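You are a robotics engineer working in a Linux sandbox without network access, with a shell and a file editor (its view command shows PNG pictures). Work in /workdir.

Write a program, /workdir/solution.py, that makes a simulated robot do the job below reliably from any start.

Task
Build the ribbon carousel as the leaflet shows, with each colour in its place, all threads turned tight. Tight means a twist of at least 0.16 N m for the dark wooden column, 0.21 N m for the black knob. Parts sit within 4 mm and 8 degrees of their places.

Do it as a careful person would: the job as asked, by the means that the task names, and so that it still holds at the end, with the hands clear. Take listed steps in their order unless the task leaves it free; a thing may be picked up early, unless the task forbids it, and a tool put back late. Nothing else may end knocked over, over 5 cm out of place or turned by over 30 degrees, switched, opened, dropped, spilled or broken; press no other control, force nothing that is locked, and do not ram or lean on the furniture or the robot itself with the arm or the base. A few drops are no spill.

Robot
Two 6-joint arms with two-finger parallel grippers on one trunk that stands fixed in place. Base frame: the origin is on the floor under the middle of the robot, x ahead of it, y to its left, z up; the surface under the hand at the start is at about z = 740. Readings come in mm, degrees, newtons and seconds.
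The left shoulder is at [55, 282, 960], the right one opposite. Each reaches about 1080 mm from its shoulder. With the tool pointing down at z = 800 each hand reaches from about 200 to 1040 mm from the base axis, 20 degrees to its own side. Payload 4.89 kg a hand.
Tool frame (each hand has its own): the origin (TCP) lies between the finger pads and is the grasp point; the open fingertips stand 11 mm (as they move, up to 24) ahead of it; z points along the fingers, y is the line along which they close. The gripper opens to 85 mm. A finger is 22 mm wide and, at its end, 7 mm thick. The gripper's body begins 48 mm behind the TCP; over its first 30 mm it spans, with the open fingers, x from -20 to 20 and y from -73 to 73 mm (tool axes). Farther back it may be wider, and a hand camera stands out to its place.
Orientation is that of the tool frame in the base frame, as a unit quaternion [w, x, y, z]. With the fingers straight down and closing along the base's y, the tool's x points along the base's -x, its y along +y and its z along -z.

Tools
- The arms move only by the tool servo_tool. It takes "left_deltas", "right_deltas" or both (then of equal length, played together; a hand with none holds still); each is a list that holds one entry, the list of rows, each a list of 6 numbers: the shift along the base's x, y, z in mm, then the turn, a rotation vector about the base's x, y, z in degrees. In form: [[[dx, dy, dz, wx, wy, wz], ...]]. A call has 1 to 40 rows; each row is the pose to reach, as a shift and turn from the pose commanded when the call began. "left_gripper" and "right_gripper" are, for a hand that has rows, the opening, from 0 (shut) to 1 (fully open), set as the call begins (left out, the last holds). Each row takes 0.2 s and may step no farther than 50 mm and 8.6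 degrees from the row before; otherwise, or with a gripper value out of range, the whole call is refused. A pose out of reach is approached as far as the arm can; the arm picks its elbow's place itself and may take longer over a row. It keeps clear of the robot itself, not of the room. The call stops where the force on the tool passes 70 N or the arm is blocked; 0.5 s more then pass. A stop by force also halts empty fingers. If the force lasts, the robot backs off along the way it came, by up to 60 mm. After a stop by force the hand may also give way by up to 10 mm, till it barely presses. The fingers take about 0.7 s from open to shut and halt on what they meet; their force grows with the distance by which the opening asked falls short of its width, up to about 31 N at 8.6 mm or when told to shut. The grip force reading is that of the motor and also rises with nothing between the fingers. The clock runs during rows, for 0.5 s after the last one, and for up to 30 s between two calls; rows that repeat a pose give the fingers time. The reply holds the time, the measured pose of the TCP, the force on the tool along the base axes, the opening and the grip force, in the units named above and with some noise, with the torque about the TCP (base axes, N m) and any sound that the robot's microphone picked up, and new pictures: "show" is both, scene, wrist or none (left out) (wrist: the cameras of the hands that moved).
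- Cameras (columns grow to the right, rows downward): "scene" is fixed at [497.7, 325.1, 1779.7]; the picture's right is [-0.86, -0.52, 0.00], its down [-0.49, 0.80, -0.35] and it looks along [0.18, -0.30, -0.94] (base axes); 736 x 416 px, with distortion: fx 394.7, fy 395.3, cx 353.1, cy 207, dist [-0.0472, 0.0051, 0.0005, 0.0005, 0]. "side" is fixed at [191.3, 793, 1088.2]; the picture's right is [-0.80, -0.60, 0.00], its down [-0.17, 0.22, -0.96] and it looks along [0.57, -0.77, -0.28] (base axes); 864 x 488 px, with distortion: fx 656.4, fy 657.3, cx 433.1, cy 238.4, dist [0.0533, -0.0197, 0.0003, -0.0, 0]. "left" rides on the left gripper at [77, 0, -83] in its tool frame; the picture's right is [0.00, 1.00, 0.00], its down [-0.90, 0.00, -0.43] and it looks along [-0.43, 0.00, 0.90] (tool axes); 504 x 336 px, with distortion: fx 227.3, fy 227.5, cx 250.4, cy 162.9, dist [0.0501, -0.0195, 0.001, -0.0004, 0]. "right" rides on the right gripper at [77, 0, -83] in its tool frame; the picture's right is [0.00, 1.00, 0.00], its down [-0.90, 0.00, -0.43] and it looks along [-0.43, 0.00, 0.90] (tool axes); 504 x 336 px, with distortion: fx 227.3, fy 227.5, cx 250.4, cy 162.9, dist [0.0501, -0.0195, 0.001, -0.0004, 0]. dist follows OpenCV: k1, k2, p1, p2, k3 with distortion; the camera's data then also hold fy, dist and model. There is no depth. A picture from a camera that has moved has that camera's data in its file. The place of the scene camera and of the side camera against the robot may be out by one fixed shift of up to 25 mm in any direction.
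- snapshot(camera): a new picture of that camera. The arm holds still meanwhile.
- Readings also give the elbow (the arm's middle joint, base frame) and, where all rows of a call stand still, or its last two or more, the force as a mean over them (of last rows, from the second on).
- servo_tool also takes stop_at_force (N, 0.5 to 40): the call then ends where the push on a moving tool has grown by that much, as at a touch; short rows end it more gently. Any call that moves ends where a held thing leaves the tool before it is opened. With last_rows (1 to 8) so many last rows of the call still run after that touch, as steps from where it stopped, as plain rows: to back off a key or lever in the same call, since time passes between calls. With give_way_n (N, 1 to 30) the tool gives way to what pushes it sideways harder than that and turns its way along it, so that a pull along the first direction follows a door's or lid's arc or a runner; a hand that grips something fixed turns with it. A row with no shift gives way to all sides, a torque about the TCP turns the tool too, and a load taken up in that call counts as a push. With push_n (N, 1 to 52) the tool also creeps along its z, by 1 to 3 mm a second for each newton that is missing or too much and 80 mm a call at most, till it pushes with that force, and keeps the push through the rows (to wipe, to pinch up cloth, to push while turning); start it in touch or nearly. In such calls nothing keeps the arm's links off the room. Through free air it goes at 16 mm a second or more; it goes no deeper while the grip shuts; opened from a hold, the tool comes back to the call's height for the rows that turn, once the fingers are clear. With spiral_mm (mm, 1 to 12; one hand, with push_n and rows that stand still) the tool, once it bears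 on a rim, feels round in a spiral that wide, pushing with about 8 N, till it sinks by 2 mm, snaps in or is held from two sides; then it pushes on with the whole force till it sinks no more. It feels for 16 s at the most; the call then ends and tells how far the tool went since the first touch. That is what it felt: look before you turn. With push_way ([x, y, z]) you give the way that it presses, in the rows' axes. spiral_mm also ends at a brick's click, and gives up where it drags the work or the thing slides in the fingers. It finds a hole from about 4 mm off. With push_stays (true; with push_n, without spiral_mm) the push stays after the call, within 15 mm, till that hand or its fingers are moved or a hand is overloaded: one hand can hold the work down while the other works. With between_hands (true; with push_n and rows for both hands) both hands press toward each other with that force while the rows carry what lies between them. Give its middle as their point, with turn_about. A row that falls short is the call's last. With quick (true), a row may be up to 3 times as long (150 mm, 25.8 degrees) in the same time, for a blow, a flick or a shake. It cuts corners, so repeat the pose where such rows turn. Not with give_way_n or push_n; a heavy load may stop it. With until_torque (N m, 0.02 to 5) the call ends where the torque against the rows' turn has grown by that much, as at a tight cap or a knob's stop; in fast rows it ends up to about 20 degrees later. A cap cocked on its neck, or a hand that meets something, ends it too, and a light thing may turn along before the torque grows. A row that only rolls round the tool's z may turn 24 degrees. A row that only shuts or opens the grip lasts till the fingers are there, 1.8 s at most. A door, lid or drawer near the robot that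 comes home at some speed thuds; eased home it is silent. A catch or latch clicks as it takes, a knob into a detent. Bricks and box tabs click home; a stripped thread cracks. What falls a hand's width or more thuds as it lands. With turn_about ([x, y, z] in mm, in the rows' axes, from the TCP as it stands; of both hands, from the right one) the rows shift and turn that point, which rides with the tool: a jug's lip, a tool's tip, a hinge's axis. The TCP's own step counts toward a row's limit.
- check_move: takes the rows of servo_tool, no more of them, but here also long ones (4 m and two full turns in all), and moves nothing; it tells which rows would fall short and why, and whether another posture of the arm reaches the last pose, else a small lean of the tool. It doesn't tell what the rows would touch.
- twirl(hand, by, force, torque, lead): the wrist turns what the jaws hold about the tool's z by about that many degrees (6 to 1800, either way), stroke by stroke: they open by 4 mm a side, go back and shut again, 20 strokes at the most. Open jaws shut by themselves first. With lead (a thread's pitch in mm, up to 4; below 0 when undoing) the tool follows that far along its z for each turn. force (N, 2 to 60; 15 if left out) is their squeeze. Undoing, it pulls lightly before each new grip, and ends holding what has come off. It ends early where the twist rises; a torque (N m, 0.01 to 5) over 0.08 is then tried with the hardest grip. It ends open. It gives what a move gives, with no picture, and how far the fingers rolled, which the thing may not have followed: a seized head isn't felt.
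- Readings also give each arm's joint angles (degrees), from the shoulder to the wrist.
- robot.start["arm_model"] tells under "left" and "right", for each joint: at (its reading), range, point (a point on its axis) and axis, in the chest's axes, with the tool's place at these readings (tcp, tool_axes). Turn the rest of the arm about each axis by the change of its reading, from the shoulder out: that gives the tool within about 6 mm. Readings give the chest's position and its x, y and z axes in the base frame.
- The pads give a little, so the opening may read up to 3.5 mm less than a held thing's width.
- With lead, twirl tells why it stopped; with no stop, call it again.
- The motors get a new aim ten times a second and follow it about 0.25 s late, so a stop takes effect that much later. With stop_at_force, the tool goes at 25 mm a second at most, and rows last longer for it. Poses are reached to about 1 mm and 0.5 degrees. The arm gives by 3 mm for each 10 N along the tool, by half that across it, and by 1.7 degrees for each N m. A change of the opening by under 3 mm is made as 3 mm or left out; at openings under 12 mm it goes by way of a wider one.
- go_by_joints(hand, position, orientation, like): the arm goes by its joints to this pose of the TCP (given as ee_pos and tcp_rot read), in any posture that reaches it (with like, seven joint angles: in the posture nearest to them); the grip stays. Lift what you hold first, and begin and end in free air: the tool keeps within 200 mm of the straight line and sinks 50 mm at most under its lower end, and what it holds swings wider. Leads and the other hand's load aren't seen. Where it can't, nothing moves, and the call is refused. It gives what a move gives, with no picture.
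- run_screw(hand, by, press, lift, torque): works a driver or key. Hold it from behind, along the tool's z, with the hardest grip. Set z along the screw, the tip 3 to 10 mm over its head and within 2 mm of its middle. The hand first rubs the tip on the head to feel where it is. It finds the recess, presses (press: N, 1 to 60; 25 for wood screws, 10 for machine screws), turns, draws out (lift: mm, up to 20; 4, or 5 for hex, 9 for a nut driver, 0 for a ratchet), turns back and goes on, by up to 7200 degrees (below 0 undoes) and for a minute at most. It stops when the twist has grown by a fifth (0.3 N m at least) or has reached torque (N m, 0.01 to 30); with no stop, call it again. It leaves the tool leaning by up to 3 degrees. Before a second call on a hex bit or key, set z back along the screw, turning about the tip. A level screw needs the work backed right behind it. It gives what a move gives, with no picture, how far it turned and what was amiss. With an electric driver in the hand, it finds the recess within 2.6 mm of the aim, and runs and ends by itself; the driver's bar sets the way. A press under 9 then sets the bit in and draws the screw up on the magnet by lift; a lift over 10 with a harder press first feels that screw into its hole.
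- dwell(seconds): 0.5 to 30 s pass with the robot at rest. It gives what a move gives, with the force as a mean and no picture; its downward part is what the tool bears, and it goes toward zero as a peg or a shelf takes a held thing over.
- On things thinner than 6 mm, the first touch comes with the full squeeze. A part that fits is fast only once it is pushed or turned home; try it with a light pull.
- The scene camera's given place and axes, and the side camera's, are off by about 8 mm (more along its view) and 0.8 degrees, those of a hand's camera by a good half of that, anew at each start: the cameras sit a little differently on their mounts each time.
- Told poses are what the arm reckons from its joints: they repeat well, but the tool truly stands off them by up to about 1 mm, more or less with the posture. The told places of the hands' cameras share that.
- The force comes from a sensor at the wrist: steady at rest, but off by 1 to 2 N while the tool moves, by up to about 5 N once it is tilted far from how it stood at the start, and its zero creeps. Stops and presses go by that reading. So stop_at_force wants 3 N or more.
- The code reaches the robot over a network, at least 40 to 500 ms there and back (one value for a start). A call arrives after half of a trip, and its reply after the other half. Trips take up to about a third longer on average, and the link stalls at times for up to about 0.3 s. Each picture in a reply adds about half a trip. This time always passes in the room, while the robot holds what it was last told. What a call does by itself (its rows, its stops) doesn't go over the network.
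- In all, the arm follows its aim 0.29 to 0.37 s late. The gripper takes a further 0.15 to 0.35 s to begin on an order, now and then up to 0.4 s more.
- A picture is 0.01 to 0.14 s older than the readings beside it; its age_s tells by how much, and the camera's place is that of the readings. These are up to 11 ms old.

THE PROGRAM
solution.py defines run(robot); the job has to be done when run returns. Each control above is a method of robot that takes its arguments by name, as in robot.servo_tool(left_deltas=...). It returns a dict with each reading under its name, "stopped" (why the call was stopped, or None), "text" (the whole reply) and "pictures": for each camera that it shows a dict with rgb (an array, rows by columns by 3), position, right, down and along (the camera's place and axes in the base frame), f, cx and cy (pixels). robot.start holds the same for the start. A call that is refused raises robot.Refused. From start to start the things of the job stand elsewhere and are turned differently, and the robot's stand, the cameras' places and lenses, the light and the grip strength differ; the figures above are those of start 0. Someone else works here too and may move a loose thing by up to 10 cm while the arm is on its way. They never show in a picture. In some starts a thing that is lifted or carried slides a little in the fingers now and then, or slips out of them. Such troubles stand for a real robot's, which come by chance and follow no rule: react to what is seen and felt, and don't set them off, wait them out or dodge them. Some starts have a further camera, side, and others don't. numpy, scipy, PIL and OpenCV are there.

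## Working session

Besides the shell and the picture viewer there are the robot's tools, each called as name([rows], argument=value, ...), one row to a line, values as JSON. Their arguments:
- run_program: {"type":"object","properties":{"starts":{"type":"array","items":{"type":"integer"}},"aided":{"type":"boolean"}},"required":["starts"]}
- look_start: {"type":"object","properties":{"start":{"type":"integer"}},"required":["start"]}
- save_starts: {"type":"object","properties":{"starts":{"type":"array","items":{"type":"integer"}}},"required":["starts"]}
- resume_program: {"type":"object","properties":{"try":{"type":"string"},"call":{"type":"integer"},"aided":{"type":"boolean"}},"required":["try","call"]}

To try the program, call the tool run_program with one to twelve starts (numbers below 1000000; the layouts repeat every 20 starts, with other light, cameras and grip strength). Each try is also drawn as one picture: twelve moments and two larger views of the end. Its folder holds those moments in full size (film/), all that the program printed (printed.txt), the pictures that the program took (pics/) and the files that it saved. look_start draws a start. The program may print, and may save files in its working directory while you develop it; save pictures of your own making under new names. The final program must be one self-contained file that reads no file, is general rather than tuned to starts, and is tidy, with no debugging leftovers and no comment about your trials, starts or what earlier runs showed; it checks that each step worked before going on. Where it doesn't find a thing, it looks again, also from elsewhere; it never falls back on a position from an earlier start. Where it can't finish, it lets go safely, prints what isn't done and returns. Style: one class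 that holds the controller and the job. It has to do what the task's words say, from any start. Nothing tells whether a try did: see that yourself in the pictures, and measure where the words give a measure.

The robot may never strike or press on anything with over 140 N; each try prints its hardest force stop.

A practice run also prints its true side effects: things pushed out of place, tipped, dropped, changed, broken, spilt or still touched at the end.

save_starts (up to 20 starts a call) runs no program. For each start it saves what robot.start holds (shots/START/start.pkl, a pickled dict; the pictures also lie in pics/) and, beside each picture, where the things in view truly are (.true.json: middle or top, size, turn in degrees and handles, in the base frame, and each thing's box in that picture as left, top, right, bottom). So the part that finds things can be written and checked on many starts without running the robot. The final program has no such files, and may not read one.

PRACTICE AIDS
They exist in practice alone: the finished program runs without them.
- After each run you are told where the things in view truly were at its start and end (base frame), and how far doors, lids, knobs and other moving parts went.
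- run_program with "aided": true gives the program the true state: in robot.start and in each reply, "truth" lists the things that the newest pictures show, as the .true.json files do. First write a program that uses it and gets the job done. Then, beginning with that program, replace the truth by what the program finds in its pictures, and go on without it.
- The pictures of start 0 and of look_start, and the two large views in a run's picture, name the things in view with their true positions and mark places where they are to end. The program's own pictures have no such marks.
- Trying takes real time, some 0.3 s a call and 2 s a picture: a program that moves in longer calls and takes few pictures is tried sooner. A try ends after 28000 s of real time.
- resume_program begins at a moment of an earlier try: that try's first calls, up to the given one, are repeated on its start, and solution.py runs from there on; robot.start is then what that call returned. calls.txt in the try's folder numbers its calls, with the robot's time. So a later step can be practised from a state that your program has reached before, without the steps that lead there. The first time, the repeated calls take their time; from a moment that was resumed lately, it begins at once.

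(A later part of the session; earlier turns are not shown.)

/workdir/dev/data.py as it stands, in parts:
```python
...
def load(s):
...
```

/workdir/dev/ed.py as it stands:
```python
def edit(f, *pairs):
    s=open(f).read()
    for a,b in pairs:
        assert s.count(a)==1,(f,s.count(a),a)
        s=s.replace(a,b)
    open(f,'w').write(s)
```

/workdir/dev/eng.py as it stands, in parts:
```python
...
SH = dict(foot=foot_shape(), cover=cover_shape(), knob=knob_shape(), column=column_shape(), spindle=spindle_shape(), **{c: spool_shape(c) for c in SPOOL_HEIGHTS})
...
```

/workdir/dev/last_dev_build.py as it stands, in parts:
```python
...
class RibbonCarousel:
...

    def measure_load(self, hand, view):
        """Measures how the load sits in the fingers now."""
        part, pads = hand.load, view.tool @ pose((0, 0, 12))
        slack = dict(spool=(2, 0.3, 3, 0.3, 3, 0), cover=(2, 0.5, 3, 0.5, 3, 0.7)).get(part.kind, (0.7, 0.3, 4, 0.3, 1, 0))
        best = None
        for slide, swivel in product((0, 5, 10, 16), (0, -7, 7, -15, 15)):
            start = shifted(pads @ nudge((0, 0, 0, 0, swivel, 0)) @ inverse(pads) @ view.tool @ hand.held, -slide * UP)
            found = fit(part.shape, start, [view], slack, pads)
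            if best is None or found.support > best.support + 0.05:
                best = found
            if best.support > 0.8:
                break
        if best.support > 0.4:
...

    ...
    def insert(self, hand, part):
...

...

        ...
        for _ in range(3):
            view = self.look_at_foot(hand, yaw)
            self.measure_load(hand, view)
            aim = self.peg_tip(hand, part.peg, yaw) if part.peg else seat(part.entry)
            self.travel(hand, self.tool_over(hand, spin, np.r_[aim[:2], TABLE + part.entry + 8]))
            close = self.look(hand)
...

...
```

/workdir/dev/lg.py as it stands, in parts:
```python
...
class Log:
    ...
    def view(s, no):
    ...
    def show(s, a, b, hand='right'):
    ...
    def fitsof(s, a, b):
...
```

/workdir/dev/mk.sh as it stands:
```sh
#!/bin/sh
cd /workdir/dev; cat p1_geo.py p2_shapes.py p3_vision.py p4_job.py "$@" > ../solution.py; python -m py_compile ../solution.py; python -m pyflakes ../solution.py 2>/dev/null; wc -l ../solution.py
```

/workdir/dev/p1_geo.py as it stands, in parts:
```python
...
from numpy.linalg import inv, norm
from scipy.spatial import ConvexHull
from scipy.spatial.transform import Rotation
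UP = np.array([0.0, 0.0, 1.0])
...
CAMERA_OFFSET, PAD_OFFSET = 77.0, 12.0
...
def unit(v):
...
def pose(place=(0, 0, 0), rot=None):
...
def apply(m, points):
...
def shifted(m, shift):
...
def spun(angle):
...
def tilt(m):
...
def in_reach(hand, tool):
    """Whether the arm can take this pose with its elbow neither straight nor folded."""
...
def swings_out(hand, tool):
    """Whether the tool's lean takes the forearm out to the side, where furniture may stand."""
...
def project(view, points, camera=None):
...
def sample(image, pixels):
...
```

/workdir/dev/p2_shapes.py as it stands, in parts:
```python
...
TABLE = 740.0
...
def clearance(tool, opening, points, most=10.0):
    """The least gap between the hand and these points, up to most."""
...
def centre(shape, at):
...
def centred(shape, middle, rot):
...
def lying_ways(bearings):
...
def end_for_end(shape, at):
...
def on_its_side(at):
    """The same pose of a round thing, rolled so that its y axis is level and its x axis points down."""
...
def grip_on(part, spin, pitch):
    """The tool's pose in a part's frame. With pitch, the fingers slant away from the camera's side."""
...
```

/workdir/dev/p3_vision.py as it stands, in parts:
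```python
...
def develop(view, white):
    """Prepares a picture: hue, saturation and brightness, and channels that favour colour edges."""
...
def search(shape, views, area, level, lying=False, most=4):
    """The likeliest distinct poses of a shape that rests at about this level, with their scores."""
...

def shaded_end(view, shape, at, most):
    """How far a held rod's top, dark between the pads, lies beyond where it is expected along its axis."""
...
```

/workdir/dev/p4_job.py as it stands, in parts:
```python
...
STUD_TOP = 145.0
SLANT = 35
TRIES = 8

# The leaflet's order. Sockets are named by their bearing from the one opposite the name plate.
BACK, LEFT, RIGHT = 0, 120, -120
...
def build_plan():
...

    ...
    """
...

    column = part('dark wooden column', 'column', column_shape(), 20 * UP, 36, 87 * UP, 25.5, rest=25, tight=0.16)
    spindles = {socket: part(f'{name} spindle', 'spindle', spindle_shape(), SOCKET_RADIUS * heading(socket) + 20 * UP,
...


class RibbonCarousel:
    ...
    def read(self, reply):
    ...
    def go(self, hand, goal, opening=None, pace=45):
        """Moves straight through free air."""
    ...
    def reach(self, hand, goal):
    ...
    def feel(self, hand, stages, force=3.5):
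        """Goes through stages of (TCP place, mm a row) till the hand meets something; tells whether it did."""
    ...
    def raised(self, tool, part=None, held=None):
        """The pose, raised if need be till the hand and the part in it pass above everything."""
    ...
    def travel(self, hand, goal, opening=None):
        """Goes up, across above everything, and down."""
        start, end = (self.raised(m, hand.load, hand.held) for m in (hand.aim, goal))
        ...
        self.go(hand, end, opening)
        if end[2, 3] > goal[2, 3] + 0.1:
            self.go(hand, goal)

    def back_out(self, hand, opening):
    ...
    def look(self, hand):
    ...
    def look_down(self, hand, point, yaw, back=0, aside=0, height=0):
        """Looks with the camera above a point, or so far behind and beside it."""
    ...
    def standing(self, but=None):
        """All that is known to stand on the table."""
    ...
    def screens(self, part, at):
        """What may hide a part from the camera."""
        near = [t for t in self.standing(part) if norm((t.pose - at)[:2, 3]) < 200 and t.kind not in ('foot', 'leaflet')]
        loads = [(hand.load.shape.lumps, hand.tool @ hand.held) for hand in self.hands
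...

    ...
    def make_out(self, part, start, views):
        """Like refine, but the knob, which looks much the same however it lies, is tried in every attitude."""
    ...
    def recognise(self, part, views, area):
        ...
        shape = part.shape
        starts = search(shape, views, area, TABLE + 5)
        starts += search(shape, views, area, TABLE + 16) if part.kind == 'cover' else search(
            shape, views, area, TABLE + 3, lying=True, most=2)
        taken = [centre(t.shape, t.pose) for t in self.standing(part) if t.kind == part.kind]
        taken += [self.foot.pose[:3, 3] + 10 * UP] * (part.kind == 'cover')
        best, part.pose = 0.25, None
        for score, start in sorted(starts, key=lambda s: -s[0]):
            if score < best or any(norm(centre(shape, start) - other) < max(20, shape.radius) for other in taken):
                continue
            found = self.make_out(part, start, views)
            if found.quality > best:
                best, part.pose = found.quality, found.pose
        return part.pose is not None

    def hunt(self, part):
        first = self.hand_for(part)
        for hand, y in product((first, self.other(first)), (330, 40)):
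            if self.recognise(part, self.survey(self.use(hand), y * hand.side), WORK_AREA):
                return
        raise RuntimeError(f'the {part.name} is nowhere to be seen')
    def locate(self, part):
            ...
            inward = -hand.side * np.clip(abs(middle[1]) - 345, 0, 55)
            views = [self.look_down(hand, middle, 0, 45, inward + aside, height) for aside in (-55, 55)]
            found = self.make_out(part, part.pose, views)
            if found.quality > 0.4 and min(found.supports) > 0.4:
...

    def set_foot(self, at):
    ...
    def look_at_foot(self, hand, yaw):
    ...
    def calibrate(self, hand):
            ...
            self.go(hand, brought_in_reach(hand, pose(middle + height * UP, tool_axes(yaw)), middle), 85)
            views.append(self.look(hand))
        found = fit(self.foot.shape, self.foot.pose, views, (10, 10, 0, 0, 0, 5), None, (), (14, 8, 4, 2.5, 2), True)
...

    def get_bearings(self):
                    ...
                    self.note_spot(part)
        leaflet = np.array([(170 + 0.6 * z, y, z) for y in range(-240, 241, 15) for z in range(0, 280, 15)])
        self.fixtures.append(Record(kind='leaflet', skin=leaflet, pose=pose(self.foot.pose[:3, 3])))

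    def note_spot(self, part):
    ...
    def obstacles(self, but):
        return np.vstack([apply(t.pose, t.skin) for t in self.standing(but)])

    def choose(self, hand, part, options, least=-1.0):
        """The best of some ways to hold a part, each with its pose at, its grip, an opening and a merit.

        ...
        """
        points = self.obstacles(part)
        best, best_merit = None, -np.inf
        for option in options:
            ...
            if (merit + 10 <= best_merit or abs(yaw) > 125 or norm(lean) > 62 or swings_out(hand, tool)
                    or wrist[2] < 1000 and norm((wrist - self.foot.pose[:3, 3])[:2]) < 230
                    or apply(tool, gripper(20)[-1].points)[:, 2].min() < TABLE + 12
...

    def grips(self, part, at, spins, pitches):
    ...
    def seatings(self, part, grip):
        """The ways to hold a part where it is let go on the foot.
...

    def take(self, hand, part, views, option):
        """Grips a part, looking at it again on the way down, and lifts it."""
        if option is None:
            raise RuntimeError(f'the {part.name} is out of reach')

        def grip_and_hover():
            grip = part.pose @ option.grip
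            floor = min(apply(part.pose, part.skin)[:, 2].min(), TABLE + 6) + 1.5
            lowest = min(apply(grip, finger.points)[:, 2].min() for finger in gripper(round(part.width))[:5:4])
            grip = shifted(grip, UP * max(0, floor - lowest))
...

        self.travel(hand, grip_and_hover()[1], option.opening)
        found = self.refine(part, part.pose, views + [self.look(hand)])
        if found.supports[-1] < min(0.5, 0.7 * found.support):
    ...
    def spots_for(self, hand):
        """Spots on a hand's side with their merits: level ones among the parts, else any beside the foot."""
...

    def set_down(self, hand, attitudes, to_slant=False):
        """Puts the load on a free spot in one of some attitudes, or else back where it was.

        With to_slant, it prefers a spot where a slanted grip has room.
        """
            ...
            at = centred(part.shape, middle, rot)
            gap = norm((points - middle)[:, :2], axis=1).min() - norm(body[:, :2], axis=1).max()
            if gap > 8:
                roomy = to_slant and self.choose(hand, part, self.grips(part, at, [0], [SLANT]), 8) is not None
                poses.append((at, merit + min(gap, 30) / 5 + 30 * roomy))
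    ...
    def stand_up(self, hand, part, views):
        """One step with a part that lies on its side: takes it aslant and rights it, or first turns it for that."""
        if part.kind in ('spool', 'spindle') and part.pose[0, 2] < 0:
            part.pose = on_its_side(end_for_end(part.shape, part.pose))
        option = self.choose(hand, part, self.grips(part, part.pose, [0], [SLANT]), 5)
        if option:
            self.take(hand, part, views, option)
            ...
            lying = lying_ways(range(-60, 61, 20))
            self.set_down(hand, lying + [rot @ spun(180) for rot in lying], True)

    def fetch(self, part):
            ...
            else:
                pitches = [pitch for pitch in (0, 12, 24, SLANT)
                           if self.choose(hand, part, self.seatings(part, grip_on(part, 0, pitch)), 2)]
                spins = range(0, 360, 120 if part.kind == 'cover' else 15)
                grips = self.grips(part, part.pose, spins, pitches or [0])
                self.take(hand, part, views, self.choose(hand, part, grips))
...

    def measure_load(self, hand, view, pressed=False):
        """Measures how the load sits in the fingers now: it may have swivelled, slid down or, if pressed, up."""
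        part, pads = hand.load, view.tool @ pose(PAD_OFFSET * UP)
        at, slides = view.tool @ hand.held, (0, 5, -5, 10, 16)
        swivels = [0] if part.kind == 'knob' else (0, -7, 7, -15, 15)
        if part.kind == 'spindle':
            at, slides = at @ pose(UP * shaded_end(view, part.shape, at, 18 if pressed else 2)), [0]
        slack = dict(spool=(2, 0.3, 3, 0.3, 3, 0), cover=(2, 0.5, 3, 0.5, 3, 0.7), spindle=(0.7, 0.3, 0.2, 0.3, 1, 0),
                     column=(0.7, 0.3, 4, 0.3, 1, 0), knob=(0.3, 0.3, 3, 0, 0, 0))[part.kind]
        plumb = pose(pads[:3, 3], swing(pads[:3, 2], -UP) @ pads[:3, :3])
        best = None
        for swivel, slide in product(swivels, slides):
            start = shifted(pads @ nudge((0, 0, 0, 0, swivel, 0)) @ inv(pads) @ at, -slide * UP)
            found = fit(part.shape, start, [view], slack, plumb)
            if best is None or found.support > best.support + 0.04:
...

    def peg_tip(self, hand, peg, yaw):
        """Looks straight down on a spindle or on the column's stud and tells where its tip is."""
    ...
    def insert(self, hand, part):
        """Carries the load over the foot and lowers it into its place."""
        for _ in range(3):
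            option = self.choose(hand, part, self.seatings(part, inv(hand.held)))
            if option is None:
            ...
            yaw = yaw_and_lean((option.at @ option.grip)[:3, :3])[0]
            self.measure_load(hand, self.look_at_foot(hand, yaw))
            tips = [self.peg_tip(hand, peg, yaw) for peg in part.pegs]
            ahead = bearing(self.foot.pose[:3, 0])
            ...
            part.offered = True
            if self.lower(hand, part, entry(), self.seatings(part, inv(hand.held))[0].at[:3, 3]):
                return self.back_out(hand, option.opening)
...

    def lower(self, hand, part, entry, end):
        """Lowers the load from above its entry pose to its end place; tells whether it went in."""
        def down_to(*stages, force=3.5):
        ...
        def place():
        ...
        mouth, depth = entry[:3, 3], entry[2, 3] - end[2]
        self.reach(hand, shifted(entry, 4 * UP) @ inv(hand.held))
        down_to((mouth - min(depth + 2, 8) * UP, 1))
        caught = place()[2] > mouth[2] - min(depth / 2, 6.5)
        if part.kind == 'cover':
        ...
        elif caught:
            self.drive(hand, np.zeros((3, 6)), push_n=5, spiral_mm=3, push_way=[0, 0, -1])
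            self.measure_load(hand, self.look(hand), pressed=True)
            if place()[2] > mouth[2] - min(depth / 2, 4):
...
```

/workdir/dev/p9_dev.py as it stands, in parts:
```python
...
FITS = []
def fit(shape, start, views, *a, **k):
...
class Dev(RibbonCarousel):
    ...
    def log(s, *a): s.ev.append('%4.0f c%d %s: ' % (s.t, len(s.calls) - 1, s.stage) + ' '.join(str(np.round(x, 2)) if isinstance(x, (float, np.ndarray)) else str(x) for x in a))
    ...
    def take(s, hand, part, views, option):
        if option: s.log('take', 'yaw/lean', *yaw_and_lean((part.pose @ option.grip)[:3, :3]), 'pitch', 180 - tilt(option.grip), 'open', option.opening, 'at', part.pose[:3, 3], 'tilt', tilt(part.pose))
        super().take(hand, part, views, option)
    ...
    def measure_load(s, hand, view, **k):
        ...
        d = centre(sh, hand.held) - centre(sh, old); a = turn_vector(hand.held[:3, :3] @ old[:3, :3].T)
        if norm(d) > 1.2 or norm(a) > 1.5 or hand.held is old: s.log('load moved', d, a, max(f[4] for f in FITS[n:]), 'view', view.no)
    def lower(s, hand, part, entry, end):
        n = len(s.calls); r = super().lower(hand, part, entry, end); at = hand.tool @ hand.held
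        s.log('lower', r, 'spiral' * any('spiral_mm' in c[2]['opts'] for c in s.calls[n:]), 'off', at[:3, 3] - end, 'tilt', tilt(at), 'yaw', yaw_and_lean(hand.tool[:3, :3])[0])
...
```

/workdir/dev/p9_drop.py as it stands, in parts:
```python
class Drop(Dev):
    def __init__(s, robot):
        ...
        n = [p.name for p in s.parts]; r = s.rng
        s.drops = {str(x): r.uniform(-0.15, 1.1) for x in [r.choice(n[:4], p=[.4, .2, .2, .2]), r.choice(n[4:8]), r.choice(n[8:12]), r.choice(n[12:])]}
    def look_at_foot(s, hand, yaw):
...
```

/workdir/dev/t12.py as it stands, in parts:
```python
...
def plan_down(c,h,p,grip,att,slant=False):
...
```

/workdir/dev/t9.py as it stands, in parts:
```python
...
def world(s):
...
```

```bash
cd /workdir/dev; python - <<'E'
from ed import edit
s = open('p3_vision.py').read(); i = s.index('def shaded_end')
open('p3_vision.py', 'w').write(s[:i] + '''def rod_slide(view, shape, at):
    """How far a held rod has slid up along its axis, as far as both its shaded top and its tip tell so."""
    near_side = unit(apply(inv(at), view.camera[:3, 3]) * (1, 1, 0)) * (shape.radius - 1)
    readings = [0.0]
    for end, outward, half, least in ((shape.height * UP - near_side, 1, 3, 0.23), (near_side, -1, 8, 0.15)):
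        slides = np.arange(-24 - half / 2, 24.1 + half / 2, 0.5) * outward
        tones = sample(view.tones, project(view, apply(at, end + np.outer(slides, UP))))
        change = tones[2 * half:] - tones[:-2 * half]
        steps = change[:, 0] / (tones[2 * half:, 0] + 0.2) if outward > 0 else norm(change, axis=1)
        peaks = np.flatnonzero((steps[:-1] > least) & (steps[:-1] >= steps[1:]))
        readings.append(slides[half + peaks[0]] if len(peaks) else 0.0)
    return np.median(readings)
''')
E
cat > s9.py <<'E'
from lg import *
D = [d for d in pickle.load(open('/tmp/s6.pkl', 'rb')) if d['v']['fr'] != 'look_at_foot']; sh = SH['spindle']; R = []
for d in D:
    v = Record(**d['v']); develop(v, d['white']); at = v.tool @ d['held']; tr = apply(inv(at), d['true']) - 61 * UP
    R.append([rod_slide(v, sh, at @ pose(UP * (tr[2] - s))) - s for s in (0, -7, -18, 8)])
R = np.array(R)
for k in range(4): print(k, 'median %.1f' % np.median(R[:, k]), *[f"{d['run']}/{d['no']}{d['v']['fr'][:3]}:{x:.0f}" for d, x in zip(D, R[:, k]) if abs(x) > 2.6][:30])
E
python s9.py
```

```text
0 median 0.0 t68/33ins:-4 108/33ins:-4 108/95ins:-3
1 median 0.0 t60/33ins:7 t66/41low:7 t68/33ins:-4 t68/41low:7 t71/48low:7 t76/47ins:7 t81/40ins:3 t81/48low:7 t82/34low:7 t82/36ins:7 t82/43ins:6 t83/48low:7 t84/39ins:7 t84/40low:7 102/78ins:3 103/58low:7 108/33ins:7 108/95ins:7 108/96low:7 109/41low:7 111/45low:7
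2 median 0.0 t60/33ins:18 t66/41low:13 t68/33ins:-4 t68/41low:14 t71/48low:18 t76/47ins:8 t81/40ins:3 t81/48low:9 t82/34low:12 t82/36ins:18 t82/43ins:6 t83/48low:12 t84/39ins:8 t84/40low:18 102/78ins:3 103/58low:8 108/33ins:18 108/95ins:18 108/96low:18 109/41low:18 111/45low:18
3 median -1.5 t68/33ins:-4 t71/47ins:-5 t79/47ins:-3 t82/36ins:-8 t85/47ins:-3 t98/40ins:-4 102/85ins:-3 103/51ins:-6 103/52low:-4 103/54ins:-3 103/55low:-3 106/37ins:-6 106/44ins:-4 106/51ins:-3 107/44ins:-3 108/33ins:-5 108/95ins:-8 108/96low:-8
```

```bash
cd /workdir/dev; python - <<'E'
from lg import *
L = Log('016_start105'); L.show(169, 174); L.fitsof(169, 173)
print([(t['centre'], t['tilt'], t['foot_top_z']) for t in L.views[[i for i, e in enumerate(L.views) if e['call'] <= 172][-1]]['truth'] if 'spindle' in t['name']])
E
for s in 103 104 106 107 111; do grep -h "DROP\|pitch [39][05]\|set_down" ../runs/016_start$s/events.txt | grep -v "knob: set\|spindle" | sed 's/ *[0-9]* c[0-9]* //; s/yaw\/lean//; s/  */ /g; s/dark wooden //' | cut -c1-100 | head -9; done | head -40
```

```text
169 310 stay<look<take<stand_up [605.6, -132.7, 794.1] -39.2 [32.1 39.3] F [1.1, 0.6, 0.1] o 26.5 
170 311 go<reach<take<stand_up [606.6, -132.7, 793.2] -39.2 [32.1 39.3] F [0.8, 0.8, 0.0] o 26.5 
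171 314 feel<take<stand_up<fetch [583.2, -114.2, 769.5] -39.2 [32.1 39.3] F [0.5, 1.3, 0.9] o 26.5 stopped in row 6 (right hand): the force on the to
172 315 stay<look<take<stand_up [583.5, -114.4, 769.6] -39.2 [32.1 39.3] F [0.9, 1.2, -0.1] o 26.5 
173 316 go<take<stand_up<fetch [607.1, -132.5, 793.3] -39.7 [32.5 38.9] F [1.1, 1.1, -0.1] o 26.5 
refine [41, 42, 43] c 169 [492.36 -39.44 745.57] -> [492.72 -39.29 744.9 ] yaw -9.2 tilt 85.8 0.98 316
take [44] c 172 [492.72 -39.29 744.9 ] -> [491.89 -38.22 744.9 ] yaw -39.4 tilt 85.8 0.96 140
[([537.0, -305.0, 807.0], 0, [746.0, 868.0]), ([612.0, -297.0, 807.0], 0, [746.0, 868.0]), ([539.0, -77.0, 749.0], 86, [739.0, 760.0])]
column: DROP 0.26 [ 604.07 -181.3 901.25] foot [602.11 80.05]
red spool: DROP 0.39 [704.37 215.21 925.14] foot [601.32 80.93]
yellow spool: DROP 0.6 [653.75 224. 934.6 ] foot [601.11 80.03]
cover: DROP 0.13 [ 710. -191.32 918.08] foot [600.83 80.14]
column: DROP 0.33 [ 657.74 -171.3 901.24] foot [651.31 14.24]
orange spool: DROP 0.69 [706.05 120.38 945.62] foot [651.48 14.13]
orange spool: take 24.93 [-23.04 49.57 0. ] pitch 35.0 open 64 at [661.62 210.48 763.81] tilt 89.66
orange spool: set_down [698.59 370.56 746.26] [0. 0. 1.]
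pink spool: DROP 0.36 [664.1 302.21 926.66] foot [651.33 14. ]
cover: DROP 0.37 [ 750.52 -122.75 935.46] foot [651.47 14.38]
column: DROP 0.0 [ 695.56 -355.4 902.28] foot [791.19 -35.2 ]
blue spool: DROP 0.96 [816.98 -28.83 961.31] foot [790.51 -35.41]
column: DROP 0.98 [735.94 -53.19 901.88] foot [712. -48.39]
red spool: DROP 0.0 [683.74 242.73 901.83] foot [711.8 -49.89]
yellow spool: DROP 0.95 [736.89 -36.81 952.94] foot [711.28 -48.92]
black knob: take 31.2 [-0.04 0.06 0. ] pitch 90.0 open 47.5 at [ 475.55 -444.12 755.58] tilt 89.93
black knob: take 59.26 [-0.13 0.08 0. ] pitch 90.0 open 47.5 at [ 568.61 -324.42 761.6 ] tilt 90.15
black knob: take 1.45 [-1.38 54.42 0. ] pitch 35.0 open 47.5 at [ 579.44 -323.79 761.3 ] tilt 89.44
black knob: DROP 0.0 [ 591.41 -323.44 901.92] foot [711.8 -48.36]
column: DROP 1.0 [705.01 79.1 901.13] foot [678.78 81.65]
orange spool: DROP 0.65 [732.72 208.23 943.86] foot [678.18 82.51]
green spool: DROP 0.93 [701.57 111.53 966.52] foot [678.04 82.61]
```

```bash
cd /workdir/dev; python - <<'E'
from ed import edit
edit('p4_job.py',
("SLANT = 35\n", ""),
('''        """Goes up, across above everything, and down."""''', '''        """Goes up, across above everything, and gently down; tells whether it met something there."""'''),
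('''        if end[2, 3] > goal[2, 3] + 0.1:
            self.go(hand, goal)
''', '''        return end[2, 3] > goal[2, 3] + 0.1 and self.feel(hand, [(goal[:3, 3], 20)], 5)
'''),
# recognise
('''        starts = search(shape, views, area, TABLE + 5)
        starts += search(shape, views, area, TABLE + 16) if part.kind == 'cover' else search(
            shape, views, area, TABLE + 3, lying=True, most=2)
        taken = [centre(t.shape, t.pose) for t in self.standing(part) if t.kind == part.kind]
        taken += [self.foot.pose[:3, 3] + 10 * UP] * (part.kind == 'cover')
        best, part.pose = 0.25, None
        for score, start in sorted(starts, key=lambda s: -s[0]):
            if score < best or any(norm(centre(shape, start) - other) < max(20, shape.radius) for other in taken):
                continue
            found = self.make_out(part, start, views)
            if found.quality > best:
                best, part.pose = found.quality, found.pose
        return part.pose is not None
''', '''        taken = [centre(t.shape, t.pose) for t in self.standing(part) if t.kind == part.kind]
        rests = [(5, False), (3, True), (24, False), (26, True)]
        if part.kind == 'cover':
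            taken.append(self.foot.pose[:3, 3] + 10 * UP)
            rests = [(16, False), (5, False)]
        best, part.pose = 0.25, None
        for level, lying in rests:
            for score, start in search(shape, views, area, TABLE + level, lying):
                if score > best and all(norm(centre(shape, start) - other) > max(20, shape.radius) for other in taken):
                    found = self.make_out(part, start, views)
                    if found.quality > best:
                        best, part.pose = found.quality, found.pose
            if best > 0.65:
                break
        return part.pose is not None
'''),
('''            views = [self.look_down(hand, middle, 0, 45, inward + aside, height) for aside in (-55, 55)]
''', '''            stands = [(45, -55), (45, 55)] + [(125, 0)] * (tilt(part.pose) > 50)
            views = [self.look_down(hand, middle, 0, back, inward + aside, height) for back, aside in stands]
'''),
('''        self.fixtures.append(Record(kind='leaflet', skin=leaflet, pose=pose(self.foot.pose[:3, 3])))
''', '''        self.fixtures.append(Record(kind='leaflet', skin=leaflet, pose=pose(self.foot.pose[:3, 3])))
'''),
('''        return np.vstack([apply(t.pose, t.skin) for t in self.standing(but)])
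''', '''        """Points on all other things. The leaflet stands somewhere beyond the foot, and beyond any loose part."""
        beyond = max(self.foot.pose[0, 3] + 170, apply(but.pose, but.skin)[:, 0].max() + 20)
        leaflet = [(beyond + 0.6 * z, self.foot.pose[1, 3] + y, TABLE + z)
                   for y in range(-240, 241, 15) for z in range(0, 280, 15)]
        return np.vstack([leaflet, *(apply(t.pose, t.skin) for t in self.standing(but))])
'''),
('''        leaflet = np.array([(170 + 0.6 * z, y, z) for y in range(-240, 241, 15) for z in range(0, 280, 15)])
        self.fixtures.append(Record(kind='leaflet', skin=leaflet, pose=pose(self.foot.pose[:3, 3])))
''', ''),
("and t.kind not in ('foot', 'leaflet')]", "and t is not self.foot]"),
("wrist[2] < 1000 and", "wrist[2] < 970 and"),
('''            floor = min(apply(part.pose, part.skin)[:, 2].min(), TABLE + 6) + 1.5
''', '''            body = apply(part.pose, part.skin)
            floor = body[norm((body - apply(grip, PAD_OFFSET * UP))[:, :2], axis=1) < 30, 2].min(initial=TABLE + 6) + 1.5
'''),
('''        self.travel(hand, grip_and_hover()[1], option.opening)
''', '''        if self.travel(hand, grip_and_hover()[1], option.opening):
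            raise RuntimeError(f'something is in the way to the {part.name}')
'''),
('''    def take(self, hand, part, views, option):''', '''    def pitches(self, hand, part, choices):
        """Those pitches of a grip with which the arm can mount a part; all of them if none seems to do."""
        return [pitch for pitch in choices
                if self.choose(hand, part, self.seatings(part, grip_on(part, 0, pitch)), 2)] or choices

    def take(self, hand, part, views, option):'''),
('''    def set_down(self, hand, attitudes, to_slant=False):''', '''    def set_down(self, hand, attitudes, slants=()):'''),
("With to_slant, it prefers a spot where a slanted grip has room.", "It prefers a spot where a grip at one of the slants has room."),
("roomy = to_slant and self.choose(hand, part, self.grips(part, at, [0], [SLANT]), 8) is not None", "roomy = bool(slants and self.choose(hand, part, self.grips(part, at, [0], slants), 8))"),
('''        option = self.choose(hand, part, self.grips(part, part.pose, [0], [SLANT]), 5)
''', '''        slants = self.pitches(hand, part, (35, 45, 55)) if part.kind == 'spindle' else [35]
        option = self.choose(hand, part, self.grips(part, part.pose, [0], slants), 5)
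'''),
("for rot in lying], True)", "for rot in lying], slants)"),
('''                pitches = [pitch for pitch in (0, 12, 24, SLANT)
                           if self.choose(hand, part, self.seatings(part, grip_on(part, 0, pitch)), 2)]
''', ''),
("spins, pitches or [0])", "spins, self.pitches(hand, part, (0, 12, 24, 35)))"),
('''    def measure_load(self, hand, view, pressed=False):
        """Measures how the load sits in the fingers now: it may have swivelled, slid down or, if pressed, up."""
        part, pads = hand.load, view.tool @ pose(PAD_OFFSET * UP)
        at, slides = view.tool @ hand.held, (0, 5, -5, 10, 16)
        swivels = [0] if part.kind == 'knob' else (0, -7, 7, -15, 15)
        if part.kind == 'spindle':
            at, slides = at @ pose(UP * shaded_end(view, part.shape, at, 18 if pressed else 2)), [0]
        slack = dict(spool=(2, 0.3, 3, 0.3, 3, 0), cover=(2, 0.5, 3, 0.5, 3, 0.7), spindle=(0.7, 0.3, 0.2, 0.3, 1, 0),
''', '''    def measure_load(self, hand, view):
        """Measures how the load sits in the fingers now, where it may have slid or swivelled."""
        part, pads, at = hand.load, view.tool @ pose(PAD_OFFSET * UP), view.tool @ hand.held
        if part.kind == 'spindle':
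            hand.held = hand.held @ pose(UP * rod_slide(view, part.shape, at))
            return
        swivels = [0] if part.kind == 'knob' else (0, -7, 7, -15, 15)
        slack = dict(spool=(2, 0.3, 3, 0.3, 3, 0), cover=(2, 0.5, 3, 0.5, 3, 0.7),
'''),
("product(swivels, slides):", "product(swivels, (0, 5, -5, 10, 16, 22)):"),
("found = fit(part.shape, start, [view], slack, plumb)", "found = fit(part.shape, start, [view], slack, plumb, others)"),
("        best = None\n        for swivel", "        best, others = None, [(t.shape.lumps, t.pose) for t in self.parts if t.mounted is not None]\n        for swivel"),
('''        for _ in range(3):
            option = self.choose(hand, part, self.seatings(part, inv(hand.held)))''', '''        for search_width in (3, 5, 7):
            option = self.choose(hand, part, self.seatings(part, inv(hand.held)))'''),
('''            self.measure_load(hand, self.look_at_foot(hand, yaw))
''', '''            view = self.look_at_foot(hand, yaw)
            if part.kind != 'spindle':
                self.measure_load(hand, view)
'''),
("[0].at[:3, 3]):", "[0].at[:3, 3], search_width):"),
("def lower(self, hand, part, entry, end):", "def lower(self, hand, part, entry, end, search_width):"),
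('''        self.reach(hand, shifted(entry, 4 * UP) @ inv(hand.held))
        down_to((mouth - min(depth + 2, 8) * UP, 1))
''', '''        self.reach(hand, shifted(entry, max(4, place()[2] - mouth[2]) * UP) @ inv(hand.held))
        down_to((mouth + 3 * UP, 3), (mouth - min(depth + 2, 8) * UP, 1))
'''),
("spiral_mm=3,", "spiral_mm=search_width,"),
("self.look(hand), pressed=True)", "self.look(hand))"),
)
edit('p9_dev.py', ("def lower(s, hand, part, entry, end):", "def lower(s, hand, part, entry, end, w):"), ("super().lower(hand, part, entry, end);", "super().lower(hand, part, entry, end, w);"),
 ("max(f[4] for f in FITS[n:])", "max([f[4] for f in FITS[n:]] or [0])"),
 ("    def peg_tip", "    def travel(s, *a):\n        r = super().travel(*a)\n        if r: s.log('NOTE travel touched', a[0].tool[:3, 3], a[1][:3, 3])\n        return r\n    def peg_tip"))
E
./mk.sh p9_dev.py; cat t9.py t12.py; grep -n "but.pose\|part.pose = None\|SLANT" p4_job.py
```

```text
1343 ../solution.py
import sys, json, glob, pickle, time; sys.path.insert(0, '/workdir')
from solution import *
def world(s):
    T = []
    for f in glob.glob(f'/workdir/shots/{s}/pics/*.true.json'):
        d = json.load(open(f))
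        for t in (d if isinstance(d, list) else d['things']):
            if not any(u['name'] == t['name'] and u['centre'] == t['centre'] for u in T): T.append(t)
    c = RibbonCarousel(Record(start=pickle.load(open(f'/workdir/shots/{s}/start.pkl', 'rb'))))
    f = next(t for t in T if 'foot' in t['name']); c.foot.pose = pose((*f['centre'][:2], 740), spun(f['yaw'] + 90))
    sp = [t for t in T if 'spindle' in t['name']]
    for p in c.parts:
        t = sp.pop() if p.kind == 'spindle' and sp else next((t for t in T if (p.name.split()[0] + ' ribbon' if p.kind == 'spool' else p.kind) in t['name']), None)
        if t is None: print('missing', p.name); continue
        m = np.array(t['centre'])
        p.pose = pose(m - UP * p.shape.height / 2)
        if p.kind == 'cover': p.pose = pose(m - 13.5 * heading(t['yaw'] + 90) - 4.5 * UP, spun(t['yaw'] + 90))
        c.note_spot(p)
    leaflet = np.array([(170 + 0.6 * z, y, z) for y in range(-240, 241, 15) for z in range(0, 280, 15)])
    c.fixtures.append(Record(kind='leaflet', skin=leaflet, pose=pose(c.foot.pose[:3, 3])))
    return c
if __name__ == '__main__':
  for s in range(20):
    c = world(s); out = []; t0 = time.time()
    for p in c.parts:
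        h = c.hand_for(p)
        pitches = [q for q in (0, 12, 24, SLANT) if c.choose(h, p, c.seatings(p, grip_on(p, 0, q)), 2)]
        o = c.choose(h, p, c.grips(p, p.pose, range(0, 360, 120 if p.kind == 'cover' else 15), pitches or [0]))
        i = c.choose(h, p, c.seatings(p, o.grip))
        r1 = clearance(o.at @ o.grip, o.opening, c.obstacles(p)); r2 = clearance(i.at @ i.grip, i.opening, c.obstacles(p))
        pitch = round(180 - tilt(o.grip))
        if pitch or not pitches or min(r1, r2) < 4: out.append(f"{p.name[:7]} p{pitch}{'' if pitches else '!'} r{r1:.0f}/{r2:.0f} y{yaw_and_lean((i.at @ i.grip)[:3, :3])[0]:.0f}")
        p.mounted = pose(p.place); c.set_foot(c.foot.pose)
    print(s, '%.1fs' % (time.time() - t0), '; '.join(out))
from t9 import *
import solution as S
class Stop(Exception): pass
def plan_down(c,h,p,grip,att,slant=False):
    h.load,h.held=p,inv(grip); got=[]
    def travel(hand,goal,opening=None): got.append(goal); raise Stop
    c.travel=travel
    try: c.set_down(h,att,slant)
    except Stop: t=shifted(got[0],-12*UP); h.load=None; return t@inv(grip),t
    except RuntimeError: h.load=None; return None,None
def d(h,t): return 'none' if t is None else '(%.0f,%.0f) y%.0f l%.0f f%.0f'%(*t[:2,3],yaw_and_lean(t[:3,:3])[0],norm(yaw_and_lean(t[:3,:3])[1]),forearm_end(h,t)[1]+h.shoulder[1])
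for s in range(20):
    c=world(s); t0=time.time(); k=c.parts[-1]; h=c.right; out=[]
    for p in c.parts[:-2]: p.mounted=pose(p.place)
    c.set_foot(c.foot.pose); cv=c.parts[-2]
    out.append('cover '+d(h,plan_down(c,h,cv,grip_on(cv,0,0),upright_ways(20))[1]))
    cv.mounted=pose(cv.place); c.set_foot(c.foot.pose)
    out.append('up '+d(h,plan_down(c,h,k,grip_on(k,0,0),upright_ways(20))[1]))
    out.append('slant '+d(h,plan_down(c,h,k,grip_on(k,0,35),upright_ways(20))[1]))
    m=centre(k.shape,k.pose); bad=[]
    for b in range(0,360,45):
        k.pose=centred(k.shape,m+3*UP,lying_ways([b])[0])
        n=0
        while n<4 and not c.choose(h,k,c.grips(k,k.pose,[0],[SLANT]),5):
            o=c.choose(h,k,c.grips(k,k.pose,(0,180),(90,-90)))
            ly=lying_ways(range(-60,61,20)); at,t=plan_down(c,h,k,o.grip,ly+[r@spun(180) for r in ly],True); k.pose=on_its_side(at); n+=1
        bad.append(str(n))
    print(s,out[0],' '.join(bad),'%.0fs'%(time.time()-t0))
371:        beyond = max(self.foot.pose[0, 3] + 170, apply(but.pose, but.skin)[:, 0].max() + 20)
```

```bash
cd /workdir/dev; python - <<'E'
from ed import edit
edit('p4_job.py', ('''        beyond = max(self.foot.pose[0, 3] + 170, apply(but.pose, but.skin)[:, 0].max() + 20)
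        leaflet = [(beyond + 0.6 * z, self.foot.pose[1, 3] + y, TABLE + z)
                   for y in range(-240, 241, 15) for z in range(0, 280, 15)]
        return np.vstack([leaflet, *(apply(t.pose, t.skin) for t in self.standing(but))])
''', '''        own = apply(but.pose, but.skin) - self.foot.pose[:3, 3]
        beyond = own[np.abs(own[:, 1]) < 150, 0].max(initial=150) + 20
        leaflet = self.foot.pose[:3, 3] + LEAFLET + (beyond, 0, 0)
        return np.vstack([leaflet, *(apply(t.pose, t.skin) for t in self.standing(but))])
'''), ("The leaflet stands somewhere beyond the foot, and beyond any loose part.", "The leaflet leans somewhere beyond the foot and what has rolled there."),
("TRIES = 8\n", "TRIES = 8\nLEAFLET = np.array([(0.6 * z, y, z) for y in range(-240, 241, 15) for z in range(0, 280, 15)])\n"))
edit('t9.py', ("    leaflet = np.array([(170 + 0.6 * z, y, z) for y in range(-240, 241, 15) for z in range(0, 280, 15)])\n    c.fixtures.append(Record(kind='leaflet', skin=leaflet, pose=pose(c.foot.pose[:3, 3])))\n", ""), ("SLANT", "35"))
edit('t12.py', ("slant=False", "slant=()"), ("[SLANT]", "[35]"), ("ly],True)", "ly],[35])"), ("for s in range(20):", "for s in range(20 * (__name__ == '__main__')):"))
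E
./mk.sh p9_dev.py; python t9.py | grep -v "s $" | cut -c1-200
cat > t13.py <<'E'
from t12 import *
rng = np.random.default_rng(0)
for s in range(20):
    c = world(s); t0 = time.time(); h = c.right; out = []
    for k in (1, 2, 3):
        for p in c.parts[:k]: p.mounted = pose(p.place)
        c.set_foot(c.foot.pose); p = c.parts[k]; home = p.pose.copy()
        for rep in range(2):
            while True:
                m = np.r_[home[:2, 3] + rng.uniform((-90, -60), (90, 200)), 751]; p.pose = centred(p.shape, m, lying_ways([rng.uniform(-90, 90)])[0])
                o = c.obstacles(p); o = o[o[:, 2] < 765]
                if min(norm(o[:, :2] - q[:2], axis=1).min() for q in apply(p.pose, np.outer(np.arange(0, 123, 10), UP))) > 12 and norm((m - c.foot.pose[:3, 3])[:2]) > 120: break
            slants = c.pitches(h, p, (35, 45, 55)); n = 0; res = '?'
            while n < 3:
                o = c.choose(h, p, c.grips(p, p.pose, [0], slants), 5)
                if o: res = '%d:%d%s' % (n, round(180 - tilt(o.grip)), '' if c.choose(h, p, c.seatings(p, o.grip), 2) else '!'); break
                o = c.choose(h, p, c.grips(p, p.pose, (0, 180), (90, -90)))
                if o is None: res = 'X'; break
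                ly = lying_ways(range(-60, 61, 20)); at, t = plan_down(c, h, p, o.grip, ly + [r @ spun(180) for r in ly], slants); p.pose = on_its_side(at); n += 1
            out.append(res)
    print(s, *out, '%.0fs' % (time.time() - t0))
E
python t13.py
```

```text
1344 ../solution.py
0 1.8s back sp p12 r10/10 y-1; cover p0 r9/4 y-1
6 1.8s blue sp p12 r10/10 y-16; orange  p12 r10/10 y-16; green s p12 r10/10 y-1
8 1.7s dark wo p12 r10/10 y-3; back sp p24 r10/10 y-3; left sp p12 r10/10 y-3
16 2.0s left sp p12 r10/10 y10; purple  p12 r10/10 y-50
0 1:35 1:35 1:35 1:35 1:35 1:35 2s
1 1:45 1:45 1:45 0:55 1:45 1:45 1s
2 0:55 1:45 1:45 1:45 1:45 0:55 1s
3 1:45 1:45 0:35 0:45 1:45 0:45 1s
4 1:45 1:45 1:45 1:45 1:45 1:45 2s
5 1:35 0:45 0:35 1:35 1:35 1:35 1s
6 ? ? ? ? ? ? 4s
7 1:55 1:55 1:55 1:55 1:55 1:55 1s
8 1:55 1:55 1:55 1:55 1:55 0:55 1s
9 1:35 0:35 1:35 1:35 1:35 0:45 1s
10 ? ? ? ? 0:55 0:55 1s
11 1:45 1:45 1:45 1:45 1:45 0:35 1s
12 ? ? ? ? ? ? 2s
13 0:55 1:45 1:45 1:45 0:35 1:45 1s
14 1:35 1:35 1:35 1:35 1:35 0:35 1s
15 1:45 1:45 0:55 1:45 1:45 0:35 1s
16 1:45 1:45 1:45 1:45 0:35 1:45 1s
17 1:45 1:45 1:45 1:45 1:45 1:45 1s
18 1:35 1:35 0:45 1:35 0:35 0:35 1s
19 1:35 1:35 1:35 0:35 0:35 1:35 1s
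```

```bash
cd /workdir/dev; python - <<'E'
from ed import edit
edit('p4_job.py', ('''        if part.kind in ('spool', 'spindle') and part.pose[0, 2] < 0:
            part.pose = on_its_side(end_for_end(part.shape, part.pose))
''', '''        ends = [part.pose] + [on_its_side(end_for_end(part.shape, part.pose))] * (part.kind in ('spool', 'spindle'))
'''),
("option = self.choose(hand, part, self.grips(part, part.pose, [0], slants), 5)", "option = self.choose(hand, part, [grip for at in ends for grip in self.grips(part, at, [0], slants)], 5)"),
("lying_ways(range(-60, 61, 20))", "lying_ways(range(-120, 121, 20))"),
('''            raise RuntimeError(f'the {part.name} is out of reach')
''', '''            raise RuntimeError(f'the {part.name} is out of reach')
        part.pose = option.at
'''))
edit('t13.py', ("range(-60, 61, 20)", "range(-120, 121, 20)"), ("o = c.choose(h, p, c.grips(p, p.pose, [0], slants), 5)", "o = c.choose(h, p, c.grips(p, p.pose, [0], slants) + c.grips(p, on_its_side(end_for_end(p.shape, p.pose)), [0], slants), 5)"))
edit('t12.py', ("range(-60,61,20)", "range(-120,121,20)"))
E
./mk.sh p9_dev.py; python t13.py; python t12.py | cut -c1-90
```

```text
1344 ../solution.py
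0 1:35 1:35 1:35 1:35 1:35 1:35 4s
1 1:45 1:45 1:45 0:55 1:45 1:45 2s
2 0:55 0:55 1:45 1:45 1:45 0:35 2s
3 1:45 1:45 0:35 0:45 1:45 0:45 2s
4 1:45 1:45 1:45 1:45 1:45 1:45 5s
5 1:35 0:45 0:35 0:55 1:35 0:35 1s
6 ? ? ? ? ? ? 7s
7 1:55 1:55 1:55 1:55 1:55 1:55 2s
8 1:55 1:55 1:55 1:55 0:35 0:55 2s
9 1:35 0:35 0:55 1:35 1:35 0:45 2s
10 ? ? ? ? 0:55 0:55 2s
11 1:45 1:45 1:45 1:45 1:45 0:35 2s
12 ? ? ? 0:35 ? ? 2s
13 0:55 1:45 1:45 1:45 0:35 1:45 2s
14 1:35 1:35 1:35 1:35 1:35 0:35 2s
15 1:45 1:45 0:55 1:45 1:45 0:35 2s
16 1:45 1:45 1:45 1:45 0:35 1:45 2s
17 1:45 1:45 1:45 1:45 1:45 1:45 3s
18 1:35 1:35 0:45 1:35 0:35 0:35 2s
19 0:35 1:35 1:35 0:35 0:35 1:35 2s
0 cover (631,-99) y-0 l0 f-256 0 0 0 1 1 1 1 1 3s
1 cover (682,-260) y-0 l0 f-397 1 1 1 1 1 1 1 0 5s
2 cover (583,-171) y-0 l0 f-322 0 1 1 1 1 1 1 1 5s
3 cover (702,-90) y-0 l0 f-246 0 1 1 1 1 1 0 0 4s
4 cover (571,-156) y-0 l0 f-309 1 1 1 1 1 1 1 1 6s
5 cover (571,-79) y-0 l0 f-239 0 1 1 1 1 1 1 0 5s
6 cover (891,-205) y-0 l0 f-347 1 1 1 1 1 1 1 0 6s
7 cover (632,-218) y-0 l0 f-362 1 0 0 1 1 1 1 1 5s
8 cover (696,-87) y-0 l0 f-244 1 1 1 1 1 1 1 1 7s
9 cover (473,-77) y-0 l0 f-240 0 1 1 1 1 1 1 1 7s
10 cover (760,-280) y-0 l0 f-414 1 1 1 1 1 1 1 1 6s
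11 cover (658,-168) y-0 l0 f-318 1 1 1 1 1 1 0 0 6s
12 cover (749,-178) y-1 l0 f-325 0 1 1 1 1 1 0 0 5s
13 cover (704,-150) y-0 l0 f-301 1 1 1 1 1 1 0 0 7s
14 cover (521,-89) y-0 l0 f-250 1 1 1 1 1 1 0 0 6s
15 cover (494,-66) y-0 l0 f-229 1 1 1 1 1 1 1 1 7s
16 cover (693,-267) y-0 l0 f-403 1 1 1 1 1 1 1 0 6s
17 cover (698,-94) y-0 l0 f-250 0 1 1 1 1 1 0 0 5s
18 cover (619,-77) y-0 l0 f-236 1 0 1 1 1 1 1 1 6s
19 cover (547,-120) y-0 l0 f-278 0 1 0 1 1 1 1 1 6s
```

```bash
cd /workdir/dev; python - <<'E'
from t12 import *
from collections import Counter
for s in (6, 10, 12):
    c = world(s); h = c.right; c.parts[0].mounted = pose(c.parts[0].place); c.set_foot(c.foot.pose); p = c.parts[1]; pts = c.obstacles(p); why = Counter()
    for (spot, merit), rot in product(c.spots_for(h), lying_ways(range(-120, 121, 20))):
        m = np.r_[spot[:2], 751]; at = centred(p.shape, m, rot)
        if norm((pts - m)[:, :2], axis=1).min() - 61 < 8: why['gap'] += 1; continue
        for pitch in (45, 55):
            tool = at @ grip_on(p, 0, pitch); wrist = tool[:3, 3] - 242 * tool[:3, 2]
            why['swing' if swings_out(h, tool) else 'wrist' if wrist[2] < 970 and norm((wrist - c.foot.pose[:3, 3])[:2]) < 230 else 'reach' if not (in_reach(h, tool) and in_reach(h, c.raised(tool, p, inv(grip_on(p, 0, pitch))))) else 'room' if clearance(tool, 19, pts) < 8 else 'ok'] += 1
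    print(s, c.foot.pose[:2, 3], c.pitches(h, p, (35, 45, 55)), dict(why))
E
```

```text
6 [791. -35.] [35, 45, 55] {'swing': 21, 'reach': 18, 'ok': 4, 'room': 7, 'wrist': 28, 'gap': 260}
10 [733. -63.] [35, 45, 55] {'gap': 299}
12 [615.  48.] [35, 45, 55] {'gap': 299}
```

```bash
cd /workdir/dev; python - <<'E'
from ed import edit
edit('p4_job.py', ('''            gap = norm((points - middle)[:, :2], axis=1).min() - norm(body[:, :2], axis=1).max()
''', '''            axis = apply(at, np.linspace(0 * UP, part.shape.height * UP, 9))
            gap = taken.query(axis[:, :2])[0].min() - part.shape.radius
'''), ('''        points = self.obstacles(part)
        poses = [(part.pose, -50)]''', '''        taken = KDTree(self.obstacles(part)[:, :2])
        poses = [(part.pose, -50)]'''))
edit('p1_geo.py', ("import ConvexHull", "import ConvexHull, KDTree"))
E
./mk.sh p9_dev.py; python t13.py | awk '{printf "%s | ", $0} END {print ""}'; python t12.py | awk '{$2="";$4="";$5="";$6=""; printf "%s | ", $0} END {print ""}'
```

```text
1345 ../solution.py
0 1:45 1:45 1:45 1:45 1:45 1:45 6s | 1 1:45 1:45 1:45 0:55 1:45 1:45 4s | 2 0:55 0:55 1:45 1:45 1:45 0:35 3s | 3 1:45 1:45 0:35 0:45 1:45 0:45 3s | 4 1:45 1:45 1:45 1:45 1:45 1:45 6s | 5 1:35 0:45 0:35 0:55 1:55 0:35 2s | 6 1:55 1:55 1:55 1:55 1:55 1:55 5s | 7 1:55 1:55 1:45 1:45 1:45 1:45 5s | 8 1:55 1:55 1:55 1:55 0:35 0:55 3s | 9 1:35 0:35 0:55 1:55 1:35 0:45 3s | 10 1:45 1:45 1:35 1:45 0:55 0:55 2s | 11 1:45 1:45 1:45 1:45 1:45 0:35 5s | 12 1:45 1:45 1:45 0:35 1:45 1:45 4s | 13 0:55 1:45 1:45 1:45 0:35 1:45 5s | 14 1:45 1:45 1:45 1:45 1:45 0:35 5s | 15 1:45 1:45 0:55 1:45 1:45 0:35 5s | 16 1:55 1:55 1:55 1:55 0:35 1:55 4s | 17 1:45 1:45 1:45 1:45 1:45 1:45 7s | 18 1:45 1:45 0:45 1:45 0:35 0:35 3s | 19 0:35 1:45 1:45 0:35 0:35 1:45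 3s | 
0  (631,-99)    0 0 0 1 1 1 1 1 4s | 1  (682,-260)    1 1 1 1 1 1 1 0 6s | 2  (583,-171)    0 1 1 1 1 1 1 1 5s | 3  (702,-90)    0 1 1 1 1 1 0 0 4s | 4  (571,-156)    1 1 1 1 1 1 1 1 6s | 5  (571,-79)    0 1 1 1 1 1 1 0 4s | 6  (891,-205)    1 1 1 1 1 1 1 0 5s | 7  (632,-218)    1 0 0 1 1 1 1 1 4s | 8  (696,-87)    1 1 1 1 1 1 1 1 5s | 9  (473,-77)    0 1 1 1 1 1 1 1 5s | 10  (760,-280)    1 1 1 1 1 1 1 1 5s | 11  (658,-168)    1 1 1 1 1 1 0 0 4s | 12  (749,-178)    0 1 1 1 1 1 0 0 4s | 13  (704,-150)    1 1 1 1 1 1 0 0 5s | 14  (521,-89)    1 1 1 1 1 1 0 0 4s | 15  (494,-66)    1 1 1 1 1 1 1 1 6s | 16  (693,-267)    1 1 1 1 1 1 1 0 4s | 17  (698,-94)    0 1 1 1 1 1 0 0 4s | 18  (619,-77)    1 0 1 1 1 1 1 1 5s | 19  (547,-120)    0 1 0 1 1 1 1 1 4s | 
```

```bash
cd /workdir/dev; python - <<'E'
from ed import edit
edit('p9_drop.py', ("s.drops = {str(x): r.uniform(-0.15, 1.1) for x in [r.choice(n[:4], p=[.4, .2, .2, .2]), r.choice(n[4:8]), r.choice(n[8:12]), r.choice(n[12:])]}",
 "s.drops = {str(x): r.uniform(-0.15, 0.45 if 'spindle' in x else 0.75) for x in [r.choice(n[1:4]), r.choice(n[4:8]), r.choice(n[8:12]), n[13]]}"))
E
./mk.sh p9_dev.py p9_drop.py
```

```text
1364 ../solution.py
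```

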